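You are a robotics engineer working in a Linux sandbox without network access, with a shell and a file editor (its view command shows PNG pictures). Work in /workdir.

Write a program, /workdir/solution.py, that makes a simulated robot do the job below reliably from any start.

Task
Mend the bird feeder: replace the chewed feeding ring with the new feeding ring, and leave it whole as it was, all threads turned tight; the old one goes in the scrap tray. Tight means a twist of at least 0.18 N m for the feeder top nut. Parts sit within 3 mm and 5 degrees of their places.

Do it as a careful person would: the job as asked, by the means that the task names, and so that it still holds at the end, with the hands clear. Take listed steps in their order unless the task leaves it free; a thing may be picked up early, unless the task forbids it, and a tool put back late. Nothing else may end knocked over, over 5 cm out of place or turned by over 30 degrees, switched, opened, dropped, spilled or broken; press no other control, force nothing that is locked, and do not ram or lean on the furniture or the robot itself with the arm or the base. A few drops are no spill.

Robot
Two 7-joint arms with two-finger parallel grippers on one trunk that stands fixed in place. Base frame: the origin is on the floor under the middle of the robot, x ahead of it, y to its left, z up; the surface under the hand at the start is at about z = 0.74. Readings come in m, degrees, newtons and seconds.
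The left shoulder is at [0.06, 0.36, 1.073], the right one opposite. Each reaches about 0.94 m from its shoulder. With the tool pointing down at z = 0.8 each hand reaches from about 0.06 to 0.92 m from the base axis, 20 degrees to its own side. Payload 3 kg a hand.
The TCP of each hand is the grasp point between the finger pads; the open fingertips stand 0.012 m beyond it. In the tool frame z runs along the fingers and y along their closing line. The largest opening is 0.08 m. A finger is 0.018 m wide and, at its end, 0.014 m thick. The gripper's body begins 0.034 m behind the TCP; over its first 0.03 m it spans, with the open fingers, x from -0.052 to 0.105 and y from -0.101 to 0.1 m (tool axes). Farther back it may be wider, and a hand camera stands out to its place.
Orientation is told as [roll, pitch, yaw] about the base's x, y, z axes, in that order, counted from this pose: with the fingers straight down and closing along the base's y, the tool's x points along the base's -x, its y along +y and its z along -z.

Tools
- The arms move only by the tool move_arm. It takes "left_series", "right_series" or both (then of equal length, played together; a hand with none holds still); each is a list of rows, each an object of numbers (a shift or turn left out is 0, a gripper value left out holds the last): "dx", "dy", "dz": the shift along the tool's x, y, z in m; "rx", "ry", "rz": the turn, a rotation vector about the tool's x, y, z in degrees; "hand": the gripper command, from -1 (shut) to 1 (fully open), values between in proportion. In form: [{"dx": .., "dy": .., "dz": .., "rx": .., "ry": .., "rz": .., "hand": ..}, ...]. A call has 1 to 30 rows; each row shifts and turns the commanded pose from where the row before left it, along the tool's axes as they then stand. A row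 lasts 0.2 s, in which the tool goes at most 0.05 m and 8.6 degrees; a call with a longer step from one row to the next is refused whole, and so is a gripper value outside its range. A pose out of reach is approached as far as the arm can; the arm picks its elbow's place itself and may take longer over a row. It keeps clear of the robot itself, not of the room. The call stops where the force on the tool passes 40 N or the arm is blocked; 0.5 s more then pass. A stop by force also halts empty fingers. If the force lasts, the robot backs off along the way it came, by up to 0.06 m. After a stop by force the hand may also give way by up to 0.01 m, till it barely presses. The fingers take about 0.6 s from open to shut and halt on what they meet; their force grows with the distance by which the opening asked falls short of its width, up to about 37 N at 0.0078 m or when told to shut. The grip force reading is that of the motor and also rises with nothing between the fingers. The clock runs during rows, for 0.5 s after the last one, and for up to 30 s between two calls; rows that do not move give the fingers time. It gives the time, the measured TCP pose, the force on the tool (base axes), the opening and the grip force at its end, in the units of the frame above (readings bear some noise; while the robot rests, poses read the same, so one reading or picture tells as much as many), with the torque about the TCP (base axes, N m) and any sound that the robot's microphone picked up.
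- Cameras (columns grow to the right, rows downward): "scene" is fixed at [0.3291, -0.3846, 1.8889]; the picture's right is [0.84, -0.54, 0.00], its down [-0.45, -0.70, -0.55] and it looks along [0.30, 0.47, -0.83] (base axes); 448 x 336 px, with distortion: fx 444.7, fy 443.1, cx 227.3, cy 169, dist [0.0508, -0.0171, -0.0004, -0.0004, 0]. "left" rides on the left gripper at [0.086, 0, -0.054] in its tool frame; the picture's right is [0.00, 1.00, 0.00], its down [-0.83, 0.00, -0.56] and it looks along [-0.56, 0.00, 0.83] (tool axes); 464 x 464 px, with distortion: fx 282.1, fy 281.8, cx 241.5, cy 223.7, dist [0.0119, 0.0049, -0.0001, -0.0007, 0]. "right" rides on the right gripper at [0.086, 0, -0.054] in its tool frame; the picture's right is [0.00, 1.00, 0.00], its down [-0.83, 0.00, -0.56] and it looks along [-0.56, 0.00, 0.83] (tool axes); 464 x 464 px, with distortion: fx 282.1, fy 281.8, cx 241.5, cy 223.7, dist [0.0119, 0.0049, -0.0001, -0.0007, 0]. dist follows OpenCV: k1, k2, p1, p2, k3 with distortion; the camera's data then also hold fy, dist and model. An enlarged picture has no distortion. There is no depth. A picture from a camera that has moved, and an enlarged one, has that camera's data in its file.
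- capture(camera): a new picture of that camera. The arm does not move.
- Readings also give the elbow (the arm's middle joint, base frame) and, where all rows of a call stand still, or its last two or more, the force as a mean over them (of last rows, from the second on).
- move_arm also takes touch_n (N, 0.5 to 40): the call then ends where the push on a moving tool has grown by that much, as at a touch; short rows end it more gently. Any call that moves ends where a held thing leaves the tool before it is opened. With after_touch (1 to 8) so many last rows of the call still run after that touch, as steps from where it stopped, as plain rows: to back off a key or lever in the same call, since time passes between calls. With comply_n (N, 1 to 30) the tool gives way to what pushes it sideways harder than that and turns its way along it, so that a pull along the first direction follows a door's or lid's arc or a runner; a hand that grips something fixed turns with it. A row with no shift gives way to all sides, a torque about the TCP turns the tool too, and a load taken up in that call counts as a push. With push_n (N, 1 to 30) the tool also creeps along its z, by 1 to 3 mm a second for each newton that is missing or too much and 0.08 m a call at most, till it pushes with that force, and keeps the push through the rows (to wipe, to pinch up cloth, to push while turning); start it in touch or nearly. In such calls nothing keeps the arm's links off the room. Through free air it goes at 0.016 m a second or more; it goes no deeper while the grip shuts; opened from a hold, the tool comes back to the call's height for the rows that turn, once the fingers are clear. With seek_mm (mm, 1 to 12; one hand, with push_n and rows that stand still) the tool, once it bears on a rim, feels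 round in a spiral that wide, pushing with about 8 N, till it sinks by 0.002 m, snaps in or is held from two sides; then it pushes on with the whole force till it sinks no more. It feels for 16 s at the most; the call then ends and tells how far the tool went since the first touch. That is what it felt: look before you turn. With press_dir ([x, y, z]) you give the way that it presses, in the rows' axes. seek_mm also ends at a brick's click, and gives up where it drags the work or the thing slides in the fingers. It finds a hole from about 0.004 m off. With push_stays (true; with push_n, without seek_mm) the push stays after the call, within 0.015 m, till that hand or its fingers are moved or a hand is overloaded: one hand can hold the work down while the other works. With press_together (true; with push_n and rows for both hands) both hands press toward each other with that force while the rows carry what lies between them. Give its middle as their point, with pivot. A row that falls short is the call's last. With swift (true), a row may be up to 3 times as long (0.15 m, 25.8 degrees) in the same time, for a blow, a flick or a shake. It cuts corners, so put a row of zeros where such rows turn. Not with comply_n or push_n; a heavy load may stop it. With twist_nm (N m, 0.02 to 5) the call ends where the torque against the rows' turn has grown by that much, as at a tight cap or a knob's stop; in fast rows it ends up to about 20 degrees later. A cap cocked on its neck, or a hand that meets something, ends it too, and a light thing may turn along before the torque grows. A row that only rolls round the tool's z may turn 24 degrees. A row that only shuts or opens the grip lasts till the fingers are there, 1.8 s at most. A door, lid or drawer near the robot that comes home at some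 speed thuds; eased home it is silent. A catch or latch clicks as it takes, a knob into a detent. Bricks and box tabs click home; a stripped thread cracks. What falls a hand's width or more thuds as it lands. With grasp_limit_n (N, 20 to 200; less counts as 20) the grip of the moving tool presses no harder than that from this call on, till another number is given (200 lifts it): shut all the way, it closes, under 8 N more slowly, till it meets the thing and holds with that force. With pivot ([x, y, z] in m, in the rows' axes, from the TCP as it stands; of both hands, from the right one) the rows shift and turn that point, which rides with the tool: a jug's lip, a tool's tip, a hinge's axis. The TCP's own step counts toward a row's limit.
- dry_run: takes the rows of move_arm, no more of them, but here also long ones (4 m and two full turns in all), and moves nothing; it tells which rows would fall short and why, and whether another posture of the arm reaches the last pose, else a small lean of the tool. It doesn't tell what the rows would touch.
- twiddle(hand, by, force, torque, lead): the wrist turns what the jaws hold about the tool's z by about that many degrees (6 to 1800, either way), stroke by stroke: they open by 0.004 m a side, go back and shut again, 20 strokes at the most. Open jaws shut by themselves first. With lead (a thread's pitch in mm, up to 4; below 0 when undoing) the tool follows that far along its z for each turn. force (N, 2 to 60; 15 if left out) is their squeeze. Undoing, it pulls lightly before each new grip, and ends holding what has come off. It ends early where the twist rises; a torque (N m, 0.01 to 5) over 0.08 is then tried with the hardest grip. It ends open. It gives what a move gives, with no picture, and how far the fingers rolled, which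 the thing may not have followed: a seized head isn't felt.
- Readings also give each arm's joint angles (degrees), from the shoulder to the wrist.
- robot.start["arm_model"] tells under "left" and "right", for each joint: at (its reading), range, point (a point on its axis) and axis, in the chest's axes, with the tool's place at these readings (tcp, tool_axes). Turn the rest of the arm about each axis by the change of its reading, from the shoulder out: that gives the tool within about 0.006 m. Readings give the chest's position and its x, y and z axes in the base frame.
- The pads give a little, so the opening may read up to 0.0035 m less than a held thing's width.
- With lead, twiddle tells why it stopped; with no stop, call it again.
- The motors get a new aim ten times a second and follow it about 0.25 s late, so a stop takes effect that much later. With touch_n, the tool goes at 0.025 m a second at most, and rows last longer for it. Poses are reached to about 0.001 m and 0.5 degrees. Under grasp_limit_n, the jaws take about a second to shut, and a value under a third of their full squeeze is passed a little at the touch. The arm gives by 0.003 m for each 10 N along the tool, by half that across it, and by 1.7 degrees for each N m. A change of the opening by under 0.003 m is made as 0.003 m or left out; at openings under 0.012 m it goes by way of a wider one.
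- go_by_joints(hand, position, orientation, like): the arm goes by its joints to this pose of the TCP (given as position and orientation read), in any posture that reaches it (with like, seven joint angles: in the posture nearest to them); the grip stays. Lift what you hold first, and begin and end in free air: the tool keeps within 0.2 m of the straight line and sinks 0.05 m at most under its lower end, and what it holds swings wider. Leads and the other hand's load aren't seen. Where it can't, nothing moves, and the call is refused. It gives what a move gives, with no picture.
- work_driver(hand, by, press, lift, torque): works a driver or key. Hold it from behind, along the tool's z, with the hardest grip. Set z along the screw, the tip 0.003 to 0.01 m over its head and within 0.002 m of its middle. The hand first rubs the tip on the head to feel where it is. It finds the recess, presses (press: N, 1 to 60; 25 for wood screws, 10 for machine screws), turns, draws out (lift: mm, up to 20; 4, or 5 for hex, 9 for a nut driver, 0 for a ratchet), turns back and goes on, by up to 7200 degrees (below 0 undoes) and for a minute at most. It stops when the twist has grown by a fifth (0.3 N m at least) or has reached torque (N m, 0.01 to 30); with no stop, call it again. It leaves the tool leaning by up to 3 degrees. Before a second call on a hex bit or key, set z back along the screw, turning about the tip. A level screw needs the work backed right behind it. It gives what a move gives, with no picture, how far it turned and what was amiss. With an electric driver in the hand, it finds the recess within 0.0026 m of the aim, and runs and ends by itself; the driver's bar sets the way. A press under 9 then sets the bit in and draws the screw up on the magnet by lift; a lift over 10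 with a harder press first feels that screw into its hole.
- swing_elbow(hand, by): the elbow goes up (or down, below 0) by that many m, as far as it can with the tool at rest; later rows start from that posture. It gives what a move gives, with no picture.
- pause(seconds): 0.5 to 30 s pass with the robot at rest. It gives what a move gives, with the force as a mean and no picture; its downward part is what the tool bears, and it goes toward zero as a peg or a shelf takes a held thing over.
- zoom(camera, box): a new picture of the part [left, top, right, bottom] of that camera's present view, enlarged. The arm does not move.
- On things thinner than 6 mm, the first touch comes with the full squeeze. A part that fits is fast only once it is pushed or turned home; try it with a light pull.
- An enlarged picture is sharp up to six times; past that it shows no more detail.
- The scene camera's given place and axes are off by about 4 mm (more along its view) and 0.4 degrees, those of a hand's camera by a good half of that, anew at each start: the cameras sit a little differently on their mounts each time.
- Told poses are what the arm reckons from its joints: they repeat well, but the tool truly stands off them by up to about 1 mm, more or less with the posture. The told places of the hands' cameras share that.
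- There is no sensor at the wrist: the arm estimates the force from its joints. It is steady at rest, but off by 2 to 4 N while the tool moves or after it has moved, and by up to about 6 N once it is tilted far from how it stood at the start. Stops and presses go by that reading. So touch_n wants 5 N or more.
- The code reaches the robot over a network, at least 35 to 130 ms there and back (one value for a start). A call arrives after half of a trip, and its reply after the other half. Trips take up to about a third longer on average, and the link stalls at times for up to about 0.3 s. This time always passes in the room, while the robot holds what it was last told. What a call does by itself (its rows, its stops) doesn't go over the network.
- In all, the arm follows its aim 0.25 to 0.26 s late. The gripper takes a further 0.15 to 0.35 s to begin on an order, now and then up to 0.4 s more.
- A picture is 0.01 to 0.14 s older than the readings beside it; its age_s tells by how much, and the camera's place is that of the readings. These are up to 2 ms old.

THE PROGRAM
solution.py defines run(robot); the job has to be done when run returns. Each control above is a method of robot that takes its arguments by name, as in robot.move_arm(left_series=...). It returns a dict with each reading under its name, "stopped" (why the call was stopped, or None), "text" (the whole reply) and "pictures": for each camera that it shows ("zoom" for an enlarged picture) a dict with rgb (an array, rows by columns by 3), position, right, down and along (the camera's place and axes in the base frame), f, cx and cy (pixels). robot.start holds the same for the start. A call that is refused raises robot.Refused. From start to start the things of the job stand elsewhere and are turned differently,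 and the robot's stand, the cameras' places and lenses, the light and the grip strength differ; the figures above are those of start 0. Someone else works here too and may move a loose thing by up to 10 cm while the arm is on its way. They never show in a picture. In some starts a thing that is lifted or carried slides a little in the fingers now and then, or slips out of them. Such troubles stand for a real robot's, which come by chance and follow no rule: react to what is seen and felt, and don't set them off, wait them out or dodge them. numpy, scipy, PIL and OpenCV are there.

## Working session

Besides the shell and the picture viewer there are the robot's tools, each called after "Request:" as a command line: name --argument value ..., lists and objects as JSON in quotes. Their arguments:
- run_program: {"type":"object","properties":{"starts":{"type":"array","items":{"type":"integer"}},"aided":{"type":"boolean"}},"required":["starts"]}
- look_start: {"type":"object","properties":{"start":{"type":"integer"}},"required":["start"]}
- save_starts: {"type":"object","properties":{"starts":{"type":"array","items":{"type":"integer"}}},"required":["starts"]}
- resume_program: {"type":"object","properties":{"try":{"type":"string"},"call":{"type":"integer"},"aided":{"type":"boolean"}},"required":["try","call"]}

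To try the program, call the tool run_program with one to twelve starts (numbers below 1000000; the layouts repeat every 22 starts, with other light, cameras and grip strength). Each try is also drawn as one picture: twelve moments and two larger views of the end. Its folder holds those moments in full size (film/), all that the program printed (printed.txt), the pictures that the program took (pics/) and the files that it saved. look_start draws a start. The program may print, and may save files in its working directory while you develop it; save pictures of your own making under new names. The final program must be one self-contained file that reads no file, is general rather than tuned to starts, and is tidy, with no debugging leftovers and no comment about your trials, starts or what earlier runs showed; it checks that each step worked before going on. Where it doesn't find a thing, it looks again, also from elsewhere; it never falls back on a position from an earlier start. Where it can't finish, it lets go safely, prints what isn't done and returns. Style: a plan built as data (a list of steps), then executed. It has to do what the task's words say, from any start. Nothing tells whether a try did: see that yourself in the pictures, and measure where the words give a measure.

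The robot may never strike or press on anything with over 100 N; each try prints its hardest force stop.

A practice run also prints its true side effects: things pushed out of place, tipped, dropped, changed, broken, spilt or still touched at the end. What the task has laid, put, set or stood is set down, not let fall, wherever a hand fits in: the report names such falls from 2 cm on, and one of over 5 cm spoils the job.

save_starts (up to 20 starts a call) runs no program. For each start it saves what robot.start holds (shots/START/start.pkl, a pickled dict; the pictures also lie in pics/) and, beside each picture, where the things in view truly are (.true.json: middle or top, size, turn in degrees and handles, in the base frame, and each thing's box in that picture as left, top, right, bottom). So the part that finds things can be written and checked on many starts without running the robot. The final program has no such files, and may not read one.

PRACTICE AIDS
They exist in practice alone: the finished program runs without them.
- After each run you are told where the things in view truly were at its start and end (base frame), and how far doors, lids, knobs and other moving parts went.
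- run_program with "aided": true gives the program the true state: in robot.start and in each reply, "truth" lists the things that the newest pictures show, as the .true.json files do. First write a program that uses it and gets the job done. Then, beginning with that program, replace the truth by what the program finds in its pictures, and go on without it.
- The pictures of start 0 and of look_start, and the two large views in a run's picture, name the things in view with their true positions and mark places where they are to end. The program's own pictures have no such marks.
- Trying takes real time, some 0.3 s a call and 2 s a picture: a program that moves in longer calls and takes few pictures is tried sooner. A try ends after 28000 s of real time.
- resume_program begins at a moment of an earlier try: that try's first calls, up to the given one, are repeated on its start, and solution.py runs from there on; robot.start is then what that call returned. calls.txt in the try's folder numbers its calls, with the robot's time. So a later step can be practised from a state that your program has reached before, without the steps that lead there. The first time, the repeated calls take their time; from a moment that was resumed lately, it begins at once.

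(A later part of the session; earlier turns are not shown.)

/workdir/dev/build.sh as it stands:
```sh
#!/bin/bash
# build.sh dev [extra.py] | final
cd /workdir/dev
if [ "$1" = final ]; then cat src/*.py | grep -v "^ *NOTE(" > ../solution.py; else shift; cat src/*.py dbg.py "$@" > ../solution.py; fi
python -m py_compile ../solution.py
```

```bash
cd /workdir/dev; cat src/60_job.py
```

```text
# ---------------------------------------------------------------- the work

PITCH, THREAD = 0.00125, 0.007   # the nut's rise in a turn, and from its seat to where it comes free
TWIST = 0.36                     # N m; well over the 0.18 asked for, as the wrist's reading is rough
# Where to try next, from the spot that was measured, when a part does not go in.
SEEK = [np.zeros(3)] * 2 + list(around(0.0012, 0.0, np.arange(5) * 0.8 * np.pi))


class Job(Bench):
    """The steps of the job. Each one starts from whatever state the bench is in, so it can be tried again."""

    # -- taking and putting down

    def come_to(self, name, grips, hands):
        """Bring an open hand round a part. Gives the approach taken."""
        for _ in range(5):
            mounted = name in self.stack
            way = self.approach(hands, grips, self.at[name], self.stack if mounted else [name], room=0.003)
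            if not way:
                raise Trouble(f'no hand can get at the {name}')
            hand, standoff = way.hand, way.grip.standoff(way.stance)
            self.clear_for(hand)
            if hand.opening < 0.078:
                hand.open()
            if mounted and not self.check_feeder(hand, standoff):
                continue
            self.travel(hand, way.grip.standoff(way.grip.stance(self.at[name], way.stance.yaw)))
            moved = self.close_up(hand, name)
            if moved is None:
                self.search(hand, 'dish' if mounted else name)
            elif moved < 0.012:
                stance = way.grip.stance(self.at[name], way.stance.yaw)
                near = stance.toward(hand.aim, 0.5)
                hand.go(near, step=0.015)
                if not hand.go(hand.corrected(stance), step=0.005, touch_n=9):
                    return way._replace(stance=stance)
                if np.linalg.norm(hand.pose.p - stance.pose.p) < 0.003:
                    return way._replace(stance=stance)
                hand.go(standoff, step=0.015)
        raise Trouble(f'the hand did not get to the {name}')

    def check_feeder(self, hand, stance):
        """Look at the feeder from over a stance. False if it had been moved."""
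        self.travel(hand, stance.shifted(UP * max(0, self.level + 0.23 - stance.pose.p[2])))
        moved = self.close_up(hand, 'dish', 0.015)
        if moved is None:
            self.search(hand, 'dish')
        return moved is not None and moved < 0.015

    def take(self, name, grips=None, hands=None):
        """Pick a part up, off the rod if it is on it. Gives the hand."""
        for hand in self.hands:
            if hand.part == name:
                return hand
        way = self.come_to(name, grips or [GRIPS[name]], hands or self.hands[:1])
        way.hand.shut(name, way.grip)
        if not self.lift(way.hand):
            raise Trouble(f'the {name} does not come away')
        return way.hand

    def lift(self, hand):
        """Raise the part just gripped until it is free. False, with the part back down, if it holds on."""
        name, start = hand.part, hand.aim
        mounted = name in self.stack
        axis = self.at['dish'].axis if mounted else UP
        if hand.go(start.shifted(axis * 0.012), step=0.003, touch_n=6):
            hand.go(hand.corrected(start), step=0.003)
            return False
        if mounted:
            self.stack.remove(name)
            hand.go(start.shifted(axis * (SEAT['tip'] + 0.018 - SEAT[name])), step=0.012)
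        self.inspect(hand)
        return True

    def lower(self, hand, goal, force=6, past=0.004):
        """Lower the part toward a pose until it touches. Gives how far over that pose it stands."""
        stance = hand.grip.stance(goal, hand.aim.yaw, hand.held)
        if (hand.pose.p - stance.pose.p) @ goal.axis > 0.012:
            touched = hand.go(hand.corrected(stance.shifted(goal.axis * 0.008)), step=0.005, touch_n=force + 2)
        else:
            touched = False
        if not touched:
            hand.go(hand.aim.shifted(goal.axis * ((stance.pose.p - hand.pose.p) @ goal.axis - past)),
                    step=0.002, touch_n=force)
        over = goal.into(hand.pose.carry(hand.held).p)[2]
        NOTE('lowered', self, hand, goal, over)
        return over if abs(over) < 0.0015 else goal.into(self.inspect(hand).p)[2]

    def let_go(self, hand):
        """Open the fingers, draw back, and see where the part has stayed."""
        name, grip = hand.part, hand.grip
        self.note(name, hand.pose.carry(hand.held))
        hand.open(grip.width + 0.014)
        hand.go(grip.standoff(hand.aim), step=0.015)
        hand.open()
        if self.close_up(hand, name) is None:
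            self.search(hand, name)
        return self.at[name]

    def set_down(self, hand, pose, without=()):
        """Carry the part to a pose on the table or in the tray and release it. False if something is in the way."""
        way = self.approach([hand], [hand.grip], pose, [hand.part, *without], hand.held, 0.002)
        if not way:
            return False
        self.travel(hand, way.stance.shifted(UP * 0.03))
        self.inspect(hand)
        if self.lower(hand, pose) > 0.005:
            hand.go(hand.aim.shifted(UP * 0.04), step=0.015)
            return False
        self.let_go(hand)
        return True

    def park(self, name, grips=None, near=None, taker=None):
        """Stand a part on a free spot of the table."""
        hand, tried = self.take(name, grips), []
        near = self.at['dish'].p - [0.08, 0, 0] if near is None else near
        for _ in range(3):
            spot = self.parking(hand, name, hand.grip, near, taker, tried)
            NOTE('spot', self, name, spot)
            if self.set_down(hand, spot):
                return
            tried.append(spot.p)
        raise Trouble(f'the {name} could not be set down')

    # -- the rings

    def ready_new_ring(self):
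        """Move the new ring to where it can be held from the side, unless it stands so already."""
        name, hand = 'new ring', self.hands[0]
        if hand.part == name or not self.approach([hand], [GRIPS[name]], self.at[name], [name], room=0.01):
            self.park(name, RING_FROM_ABOVE, self.at['dish'].p + [0, 0.15 * hand.side, 0], (hand, [GRIPS[name]]))

    def tray_hand(self):
        return min(self.hands, key=lambda h: np.linalg.norm(self.at['tray'].p - h.arm.points[0]))

    def take_old_ring_off(self):
        """Stand the old ring where the hand nearest to the tray can take it from above."""
        self.park('old ring', near=(self.at['dish'].p + self.at['tray'].p) / 2,
                  taker=(self.tray_hand(), RING_FROM_ABOVE[:1]))

    def in_tray(self):
        place = self.at['tray'].into(self.at['old ring'].p)
        return bool(np.all(np.abs(place[:2]) < Tray.half[:2] - 0.02) and place[2] < Tray.floor + 0.006)

    def scrap_old_ring(self):
        hand = self.take('old ring', RING_FROM_ABOVE, [self.tray_hand()])
        for _ in range(4):
            tray = self.at['tray']
            yaw = (np.degrees(np.arctan2(tray.R[1, 0], tray.R[0, 0])) + 200) % 180 - 110
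            self.travel(hand, hand.grip.stance(upright(*tray.out([0, 0, 0.12])), yaw, hand.held)
                        .shifted(-tool_axes(yaw)[:, 0] * 0.05))
            moved = self.close_up(hand, 'tray', 0.015)
            if moved is None:
                self.search(hand, 'tray')
            elif moved < 0.015:
                floor = upright(*self.at['tray'].p[:2], self.level + Tray.floor)
                self.travel(hand, hand.grip.stance(floor, yaw, hand.held).shifted(UP * 0.05))
                self.inspect(hand)
                if self.lower(hand, floor, past=0.008) < 0.008:
                    self.let_go(hand)
                    break
        if hand.part or not self.in_tray():
            raise Trouble('the old ring is not in the tray')
        self.rest(hand)

    # -- building up

    def aim_at_rod(self, hand, yaw):
        """Hold the part over the feeder and measure the rod's tip. Gives the pose that the part is to take."""
        name = hand.part
        for _ in range(4):
            tip = self.seat('tip')
            stance = hand.grip.stance(tip.shifted(tip.axis * 0.025), yaw, hand.held)
            self.travel(hand, stance.shifted(-stance.pose.R[:, 0] * (0.08 if hand.grip.tilt < 45 else 0)))
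            self.inspect(hand)
            view = hand.look(tip.out(around(0.035 if hand.grip.tilt < 45 else 0.025, 0.0, np.arange(8) * np.pi / 4)))
            others = self.things(['rod'])
            rough = locate(view, [(SHAPES['tip'], 0.0)], [tip], others, 0.012, (0.002, 0.0005, 0.01, 1))
            NOTE('seen', self, 'tip', rough)
            if rough:
                self.note('dish', self.at['dish'].shifted((rough.p - tip.p) * [1, 1, 0]))
                goal = self.seat(name)
                if name == 'tube':
                    ring = locate(view, self.group('new ring'), [self.seat('new ring')], self.things(['new ring']),
                                  0.002, (0.001, 0.0005, 0.01, 1))
                    NOTE('seen', self, 'new ring', ring)
                    if ring:
                        goal = goal.shifted((ring.p - self.seat('new ring').p) * [1, 1, 0])
                return goal
            self.search(hand, 'dish')
        raise Trouble('the rod does not show')

    def thread_on(self, hand, yaw, height=0.0):
        """Put the part over the rod and down to that height over its seat."""
        name = hand.part
        for attempt, offset in enumerate(SEEK):
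            if attempt % 3 != 2 and (attempt < 2 or self.over_rod(hand)):
                goal = self.aim_at_rod(hand, yaw)
            aim = goal.shifted(offset + goal.axis * height)
            catch = {'tube': 0.008, 'new ring': 0.008}.get(name, SEAT['tip'] + 0.002 - SEAT[name] - height)
            ready = hand.grip.stance(aim.shifted(aim.axis * (catch + 0.005)), yaw, hand.held)
            if self.over_rod(hand):
                hand.go(ready.shifted(aim.axis * ((hand.pose.p - ready.pose.p) @ aim.axis)), step=0.02)
                if hand.go(hand.corrected(ready.shifted(aim.axis * 0.006)), step=0.005, touch_n=9):
                    hand.go(hand.aim.shifted(UP * 0.01), step=0.005)
            hand.settle(ready, 0.0004)
            over = self.lower(hand, aim, 7)
            if over < 0.0028:
                return
            hand.go(hand.aim.shifted(aim.axis * max(0.006, catch + 0.005 - over)), step=0.005)
            if attempt % 3 == 0:
                hand.go(hand.grip.stance(self.seat('tip').shifted(UP * 0.025), yaw, hand.held), step=0.012)
        raise Trouble(f'the {name} does not go onto the rod')

    def over_rod(self, hand):
        return self.seat('tip').into(hand.pose.carry(hand.held).p)[2] > 0.004

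    def check_seated(self, name, height=0.0):
        place = self.seat(name).into(self.at[name].p)
        askew = np.degrees(np.arccos(min(1, self.at[name].axis @ self.at['dish'].axis)))
        NOTE('seated', self, name, place, askew)
        if np.linalg.norm(place - UP * height) > 0.0026 or askew > 3:
            raise Trouble(f'the {name} does not sit in its place')

    def mount(self, name):
        """Put a part in its place on the feeder."""
        hand = self.take(name)
        way = self.approach([hand], [hand.grip], self.seat(name), [*self.stack, name], hand.held, 0.002)
        if not way:
            raise Trouble(f'the hand has no room to put the {name} on')
        self.thread_on(hand, way.stance.yaw)
        self.stack.append(name)
        self.let_go(hand)
        self.check_seated(name)

    # -- the nut

    def stroke_range(self, hand):
        """The longest run of yaws through which the hand can turn the nut."""
        points, best, run = hand_points(0.04), [], []
        for yaw in range(-240, 150, 10):
            stance = GRIPS['nut'].stance(self.seat('nut'), yaw)
            reach = hand.arm.reach(stance)
            free = reach and reach[0] > 8 and self.clearance(stance.pose.out(points), [*self.stack, 'nut']) > 0.005
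            run = run + [yaw] if free else []
            best = max(best, run, key=len)
        if len(best) < 8:
            raise Trouble('the hand has no room to turn the nut')
        return best[0], best[-1]

    def nut_gap(self, hand):
        """Measure, with the fingers open round it, how far the nut stands over the roof."""
        nut = self.at['nut']
        view = hand.look(nut.out(np.vstack([around(0.034, z, np.arange(8) * np.pi / 4) for z in (-0.02, 0.02)])))
        for name, lifts in (('roof', [0]), ('nut', np.arange(-0.003, 0.0031, 0.001))):
            guesses = [self.at[name].shifted(UP * lift) for lift in lifts]
            pose = locate(view, self.group(name), guesses, self.things([name]), 0.005, (0.002, 0.002, 0.5, 1))
            NOTE('seen', self, name, pose)
            if not pose:
                raise Trouble('the nut is not between the fingers')
            if name == 'roof':
                self.note('dish', self.at['dish'].shifted((pose.p - self.at['roof'].p) * [1, 1, 0]))
            self.at[name] = Pose(pose.p, self.at['dish'].R)
        gap = self.at['roof'].into(self.at['nut'].p)[2] - SHAPES['roof'].height
        NOTE('gap', self, gap)
        return gap

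    def new_grip(self, hand, yaw, measure):
        """Let go of the nut, turn back to a yaw and grip it again. Gives its gap if that is to be measured."""
        hand.open(0.042)
        hand.roll_to(yaw)
        gap = self.nut_gap(hand) if measure else None
        hand.settle(GRIPS['nut'].stance(self.at['nut'], yaw), 0.0007)
        hand.shut('nut', GRIPS['nut'])
        return gap

    def turn_nut(self, hand, yaw, **options):
        start = hand.aim.yaw
        stopped = hand.roll_to(yaw, (yaw - start) / 360 * PITCH, **options)
        self.at['nut'] = self.at['nut'].shifted(self.at['dish'].axis * (hand.stance.yaw - start) / 360 * PITCH)
        return stopped

    def unscrew(self):
        hand = self.hands[0]
        if 'nut' not in self.stack:
            return
        self.come_to('nut', [GRIPS['nut']], [hand])
        low, high = self.stroke_range(hand)
        for stroke in range(int(2 * THREAD / PITCH * 360 / (high - low))):
            gap = self.new_grip(hand, low, stroke % 3 == 0)
            if gap is not None and gap < 0.001:
                self.turn_nut(hand, low + 40, turn=8, push_n=12)
                self.turn_nut(hand, high, push_n=4)
            else:
                self.turn_nut(hand, high)
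            if self.seat('nut').into(self.at['nut'].p)[2] > THREAD + 0.0003 and self.lift(hand):
                return
        raise Trouble('the nut does not come off')

    def screw_on(self):
        hand = self.hands[0]
        low, high = self.stroke_range(hand)
        if 'nut' in self.stack:
            self.come_to('nut', [GRIPS['nut']], [hand])
        else:
            self.take('nut')
            self.thread_on(hand, 0, THREAD)
            self.stack.append('nut')
            self.at['nut'] = hand.pose.carry(hand.held)
            self.turn_nut(hand, low, turn=12, push_n=5)
        idle = [hand.torque[2]]
        for stroke in range(int(2 * THREAD / PITCH * 360 / (high - low))):
            guess = self.seat('nut').into(self.at['nut'].p)[2]
            gap = self.new_grip(hand, high, stroke % 3 == 0 or guess < 0.0025)
            free_run = ((guess if gap is None else gap) - 0.0005) / PITCH * 360
            if free_run > 20:
                self.turn_nut(hand, max(low, high - free_run), push_n=5)
                idle.append(hand.torque[2])
            if self.tighten(hand, low, np.median(idle)):
                hand.open(0.042)
                gap = self.nut_gap(hand)
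                hand.go(hand.aim.shifted(UP * 0.07), step=0.015)
                if gap > 0.001:
                    raise Trouble('the nut binds before it is down')
                return
        raise Trouble('the nut does not get tight')

    def tighten(self, hand, low, idle):
        """Turn on slowly, pressing the feeder down so that it stays put. True once the nut is tight."""
        while hand.aim.yaw > low + 45:
            if self.turn_nut(hand, max(low + 35, hand.aim.yaw - 140), turn=5, push_n=13, twist_nm=0.25):
                twists = [hand.torque[2] - idle]
                while twists[-1] < TWIST and len(twists) < 7:
                    self.turn_nut(hand, hand.aim.yaw - 5, turn=3, push_n=13)
                    twists.append(hand.torque[2] - idle)
                NOTE('twists', twists)
                if twists[-1] >= TWIST or np.median(twists[-5:]) > 0.7 * TWIST:
                    return True
        return False

    # -- the end

    def check_whole(self):
        """See that the feeder stands whole, and draw the hands back."""
        hand = self.hands[0]
        if not self.check_feeder(hand, plain(*(self.at['dish'].p + [-0.08, 0, 0.25]))):
            raise Trouble('the feeder is not where it was')
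        for name in ('roof', 'nut'):
            self.check_seated(name)
        for hand in self.hands:
            self.rest(hand)

    def recover(self, trouble):
        """Get back to a state from which the step can start over."""
        for hand in self.hands:
            if isinstance(trouble, Dropped) and hand.part:
                name = hand.part
                self.at[name] = hand.pose.carry(hand.held)
                hand.open()
                hand.go(hand.aim.shifted(UP * 0.05))
                self.search(hand, name)
            elif hand.part in self.stack or (not hand.part and hand.opening < 0.078):
                hand.open()
                hand.go(hand.aim.shifted(UP * 0.06), step=0.015)

    def give_up(self):
        """Put down whatever is held, and draw the hands back."""
        for hand in self.hands:
            try:
                if hand.part and hand.part not in self.stack:
                    self.park(hand.part)
                hand.open()
                self.rest(hand)
            except (Trouble, self.robot.Refused) as trouble:
                print(f'The {hand.name} hand could not be drawn back: {trouble}.')


PLAN = [
    ('find the things', Job.survey),
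    ('check the camera on the feeder', Job.calibrate),
    ('unscrew the nut', Job.unscrew),
    ('put the nut aside', Job.park, 'nut'),
    ('take the roof off', Job.park, 'roof'),
    ('take the collar off', Job.park, 'collar'),
    ('get the new ring ready', Job.ready_new_ring),
    ('take the tube off', Job.park, 'tube'),
    ('take the chewed ring off', Job.take_old_ring_off),
    ('put the chewed ring in the scrap tray', Job.scrap_old_ring),
    ('put the new ring on', Job.mount, 'new ring'),
    ('put the tube on', Job.mount, 'tube'),
    ('put the collar on', Job.mount, 'collar'),
    ('put the roof on', Job.mount, 'roof'),
    ('screw the nut on tight', Job.screw_on),
    ('check the feeder', Job.check_whole),
]
TRIES = 4


def perform(job, step, arguments):
    """Do a step, starting it over after trouble. Gives the last trouble, or None if it worked."""
    trouble = None
    for _ in range(TRIES):
        try:
            if trouble:
                job.recover(trouble)
            step(job, *arguments)
            return None
        except (Trouble, job.robot.Refused) as error:
            trouble = error
            print(f'Trouble: {trouble}.')
    return trouble


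def run(robot):
    job = Job(robot)
    for index, (title, step, *arguments) in enumerate(PLAN):
        NOTE('step', job, title)
        if perform(job, step, arguments):
            job.give_up()
            print('Not done: ' + '; '.join(title for title, *_ in PLAN[index:]) + '.')
            return
    print('The feeder is mended and the chewed ring is in the scrap tray.')
```

```bash
cd /workdir/dev; ./build.sh dev; ls ../runs | tail -5
```

```text
017_start14
017_start5
017_start9
018_start0
018_start18
```

View /workdir/start0/pics/000_scene.png

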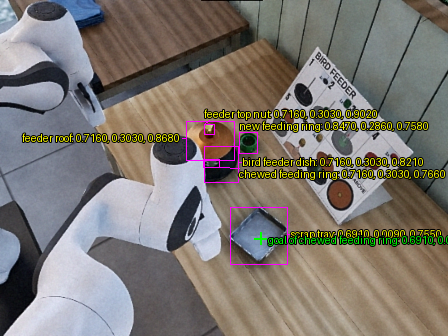

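Request:
run_program --starts '[3,6]' --aided true

```text
start 3: the program ran to its end; ended at 603 s after 366 calls; force stops 0; side effects: none; picture: runs/019_start3/film.png
truly, at the start (base frame, m): bird feeder dish middle [0.605, 0.082, 0.821], turned -135.0 degrees; new feeding ring middle [0.796, 0.336, 0.758], turned -100.0 degrees; seed tube middle [0.605, 0.082, 0.816], turned -135.0 degrees; feeder roof middle [0.605, 0.082, 0.868], turned -135.0 degrees; feeder top nut middle [0.605, 0.082, 0.902], turned -135.0 degrees; chewed feeding ring middle [0.605, 0.082, 0.766], turned -135.0 degrees; feeder scrap top [0.7, -0.23, 0.744], turned -90.0 degrees; scrap tray middle [0.7, -0.23, 0.755], turned -90.0 degrees
truly, at the end (base frame, m): bird feeder dish middle [0.61, 0.077, 0.821], turned 177.0 degrees; new feeding ring middle [0.611, 0.077, 0.766], turned -149.0 degrees; seed tube middle [0.611, 0.077, 0.816], turned 174.0 degrees; feeder roof middle [0.611, 0.077, 0.868], turned 176.0 degrees; feeder top nut middle [0.61, 0.077, 0.902], turned -152.0 degrees; chewed feeding ring middle [0.699, -0.229, 0.762], turned -92.0 degrees; feeder scrap top [0.7, -0.23, 0.744], turned -90.0 degrees
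[0.6066 0.0795 0.8917] lean 0.1 0.77/0.77 0.74/0.77 0.78/0.77 err [-0.4 -1.5  0.7] tilt 0 yaw -161.0
[345 570s]  gap 1.46
[348 577s]   mv l [0.6063 0.08   0.9045] yaw -186 d [-0.3  0.5 -0.2] F [-3.1  1.1  4.6] T [ 0.07 -0.05  0.26] w 0.0257 {'push_n': 5} 
[349 578s]   mv l [0.6067 0.0798 0.9041] yaw -205 d [ 0.1  0.3 -0.6] F [-4.9  2.4 12.6] T [0.22 0.14 0.19] w 0.0254 {'push_n': 13, 'twist_nm': 0.25} 
[351 584s]   mv l [0.6063 0.0802 0.8978] yaw 90 d [-0.3  0.7 -6.9] F [ 0.1  0.  -0.2] T [ 0.07 -0.13  0.  ] w 0.0422  
[352 584s]  seen roof [0.6062 0.0799 0.8467] lean 0.1 0.79/0.80 err [-0.7 -1.1  0.7] tilt 0 yaw -135.0
[352 584s]  seen nut [0.6064 0.079  0.891 ] lean 0.1 0.74/0.73 0.72/0.74 err [-0.6 -1.9  1. ] tilt 0 yaw -92.0
[352 584s]  gap 0.96
[355 589s]   mv l [0.6069 0.0784 0.9037] yaw -42 d [ 0.5 -0.6 -0.9] F [-2.9 -0.5  5.1] T [ 0.   -0.06  0.42] w 0.0254 {'push_n': 5} 
[356 590s]   mv l [0.6073 0.0782 0.9037] yaw -43 d [ 0.9 -0.8 -0.4] F [-0.1  0.  -0.6] T [ 0.1  -0.16 -0.15] w 0.0257 {'push_n': 13, 'twist_nm': 0.25} stopped in row 2 (left hand): the torque grew by the amount asked; the commanded pose is now the measured one
[357 591s]   mv l [0.608  0.0776 0.9037] yaw -48 d [ 0.7 -0.6  0. ] F [-5.8  1.4 14.8] T [-0.23  0.28  0.33] w 0.026 {'push_n': 13} 
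[358 592s]   mv l [0.6088 0.077  0.9037] yaw -52 d [ 1.5 -1.2  0. ] F [ 0.   0.8 12.3] T [-0.28  0.27  0.35] w 0.0267 {'push_n': 13} 
[359 593s]   mv l [0.6092 0.0766 0.9037] yaw -58 d [ 1.9 -1.6  0.1] F [-1.3 -1.2 14.1] T [-0.22  0.2   0.29] w 0.027 {'push_n': 13} 
[360 594s]   mv l [0.6097 0.0759 0.9036] yaw -63 d [ 0.5 -0.7 -0.1] F [-1.  -2.  13.7] T [-0.17  0.11  0.49] w 0.027 {'push_n': 13} 
[360 594s] twists [np.float64(-0.175), np.float64(0.305), np.float64(0.32499999999999996), np.float64(0.26499999999999996), np.float64(0.46499999999999997)]
[362 595s]  seen roof [0.6103 0.076  0.8469] lean 0.2 0.84/1.00 err [-0.6 -1.   0.9] tilt 0 yaw 176.0
[362 595s]  seen nut [0.6102 0.076  0.8911] lean 0.1 0.62/0.80 0.61/0.78 0.61/0.77 err [ 0.2 -1.   1.1] tilt 0 yaw -152.0
[362 595s]  gap 0.76
[363 597s]   mv l [0.608  0.0778 0.9662] yaw -63 d [-1.2  1.2 -7.5] F [0.3 0.2 0.8] T [-0.02 -0.1  -0.24] w 0.0418  
[363 597s] STEP check the feeder cpu 30
[365 600s]  seen dish [0.6095 0.0751 0.7409] lean 0.3 0.83/0.94 err [-0.1 -1.7  0.5] tilt 0 yaw 177.0
[365 600s]  seated roof [-0.2 -0.3 -0.6] 0.0
[365 600s]  seated nut [-0.3 -0.3 -0.4] 0.0
The feeder is mended and the chewed ring is in the scrap tray.

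start 6: the program ran to its end; ended at 686 s after 421 calls; force stops 0; side effects: none; picture: runs/019_start6/film.png
truly, at the start (base frame, m): bird feeder dish middle [0.483, -0.02, 0.821], turned -128.0 degrees; new feeding ring middle [0.587, 0.307, 0.758], turned -93.0 degrees; seed tube middle [0.483, -0.02, 0.816], turned -128.0 degrees; feeder roof middle [0.483, -0.02, 0.868], turned -128.0 degrees; feeder top nut middle [0.483, -0.02, 0.902], turned -128.0 degrees; chewed feeding ring middle [0.483, -0.02, 0.766], turned -128.0 degrees; feeder scrap top [0.6, -0.23, 0.744], turned -90.0 degrees; scrap tray middle [0.6, -0.23, 0.755], turned -90.0 degrees; bird feeder leaflet middle [0.882, 0.045, 0.873], turned -86.0 degrees
truly, at the end (base frame, m): bird feeder dish middle [0.482, -0.018, 0.821], turned -128.0 degrees; new feeding ring middle [0.482, -0.018, 0.766], turned -84.0 degrees; feeder roof middle [0.482, -0.019, 0.868], turned -129.0 degrees; feeder top nut middle [0.482, -0.018, 0.902], turned 163.0 degrees; chewed feeding ring middle [0.597, -0.23, 0.762], turned -137.0 degrees; feeder scrap top [0.6, -0.23, 0.744], turned -90.0 degrees; scrap tray middle [0.6, -0.23, 0.755], turned -90.0 degrees
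.66 err [-0.7  0.4  2.1] tilt 0 yaw 98.0
[388 625s]  gap 4.47
[392 634s]   mv l [ 0.4838 -0.0193  0.9081] yaw -240 d [-0.7 -0.  -0.1] F [-2.1  2.1  3.9] T [-0.18 -0.1   0.08] w 0.0255 {'push_n': 5} 
[395 639s]  seen roof [ 0.4838 -0.0189  0.8474] lean 0.2 0.82/0.78 err [-0.2  0.2  1.4] tilt 0 yaw -129.0
[395 639s]  seen nut [ 0.4831 -0.019   0.8941] lean 0.2 0.66/0.71 0.64/0.73 0.67/0.70 err [0.2 0.  2.1] tilt 0 yaw 146.0
[395 639s]  gap 3.29
[399 648s]   mv l [ 0.483  -0.0186  0.9068] yaw -240 d [-0.8  0.7 -1.8] F [-1.1  3.3  6.4] T [-0.27  0.11  0.02] w 0.0255 {'push_n': 5} 
[402 654s]  seen roof [ 0.4834 -0.0187  0.8476] lean 0.2 0.82/0.78 err [0.3 0.3 1.6] tilt 0 yaw -129.0
[402 654s]  seen nut [ 0.4826 -0.0189  0.8932] lean 0.3 0.63/0.71 0.63/0.71 0.65/0.67 err [-0.4  0.1  2.2] tilt 0 yaw -170.0
[402 654s]  gap 2.19
[406 662s]   mv l [ 0.4826 -0.0186  0.9063] yaw -240 d [0.8 0.3 0.3] F [1.9 1.1 6.6] T [-0.09 -0.07  0.11] w 0.0255 {'push_n': 5} 
[409 667s]  seen roof [ 0.4825 -0.0184  0.8473] lean 0.1 0.80/0.78 err [-0.5  0.6  1.3] tilt 0 yaw -129.0
[409 667s]  seen nut [ 0.482  -0.0174  0.8912] lean 0.1 0.59/0.68 0.58/0.65 0.60/0.69 err [0.  1.6 1.2] tilt 0 yaw -124.0
[409 667s]  gap 0.49
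[413 675s]   mv l [ 0.4824 -0.018   0.9047] yaw 12 d [ 0.4 -0.6 -0. ] F [-0.7  0.9  1.4] T [-0.04  0.07 -0.11] w 0.0255 {'push_n': 13, 'twist_nm': 0.25} stopped in row 13 (left hand): the torque grew by the amount asked; the commanded pose is now the measured one
[414 676s]   mv l [ 0.4824 -0.0181  0.9047] yaw 8 d [ 0.  -0.1  0. ] F [-3.7  4.6 13.3] T [0.01 0.25 0.23] w 0.0255 {'push_n': 13} 
[415 677s]   mv l [ 0.4825 -0.0182  0.9047] yaw 3 d [ 0.1 -0.2  0. ] F [-4.1  5.7 14.8] T [-0.1   0.15  0.45] w 0.0255 {'push_n': 13} 
[415 677s] twists [np.float64(-0.13), np.float64(0.21000000000000002), np.float64(0.43)]
[417 679s]  seen roof [ 0.4827 -0.0179  0.8476] lean 0.1 0.76/1.00 err [0.6 1.1 1.6] tilt 0 yaw -129.0
[417 679s]  seen nut [ 0.4819 -0.0174  0.8917] lean 0.2 0.72/0.84 0.72/0.84 0.72/0.84 err [-0.1  0.7  1.7] tilt 0 yaw 163.0
[417 679s]  gap 0.70
[418 681s]   mv l [ 0.4825 -0.0174  0.969 ] yaw 2 d [ 0.1  0.6 -5.7] F [-0.1  0.3 -0.1] T [-0.11 -0.03  0.02] w 0.0423  
[418 681s] STEP check the feeder cpu 32
[420 682s]  seen dish [ 0.4829 -0.0188  0.7411] lean 0.3 0.75/0.78 err [ 0.7 -0.5  0.7] tilt 0 yaw -128.0
[420 682s]  seated roof [-0.1 -0.8 -0.3] 0.0
[420 682s]  seated nut [-0.9 -0.3 -0.2] 0.0
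The feeder is mended and the chewed ring is in the scrap tray.
```

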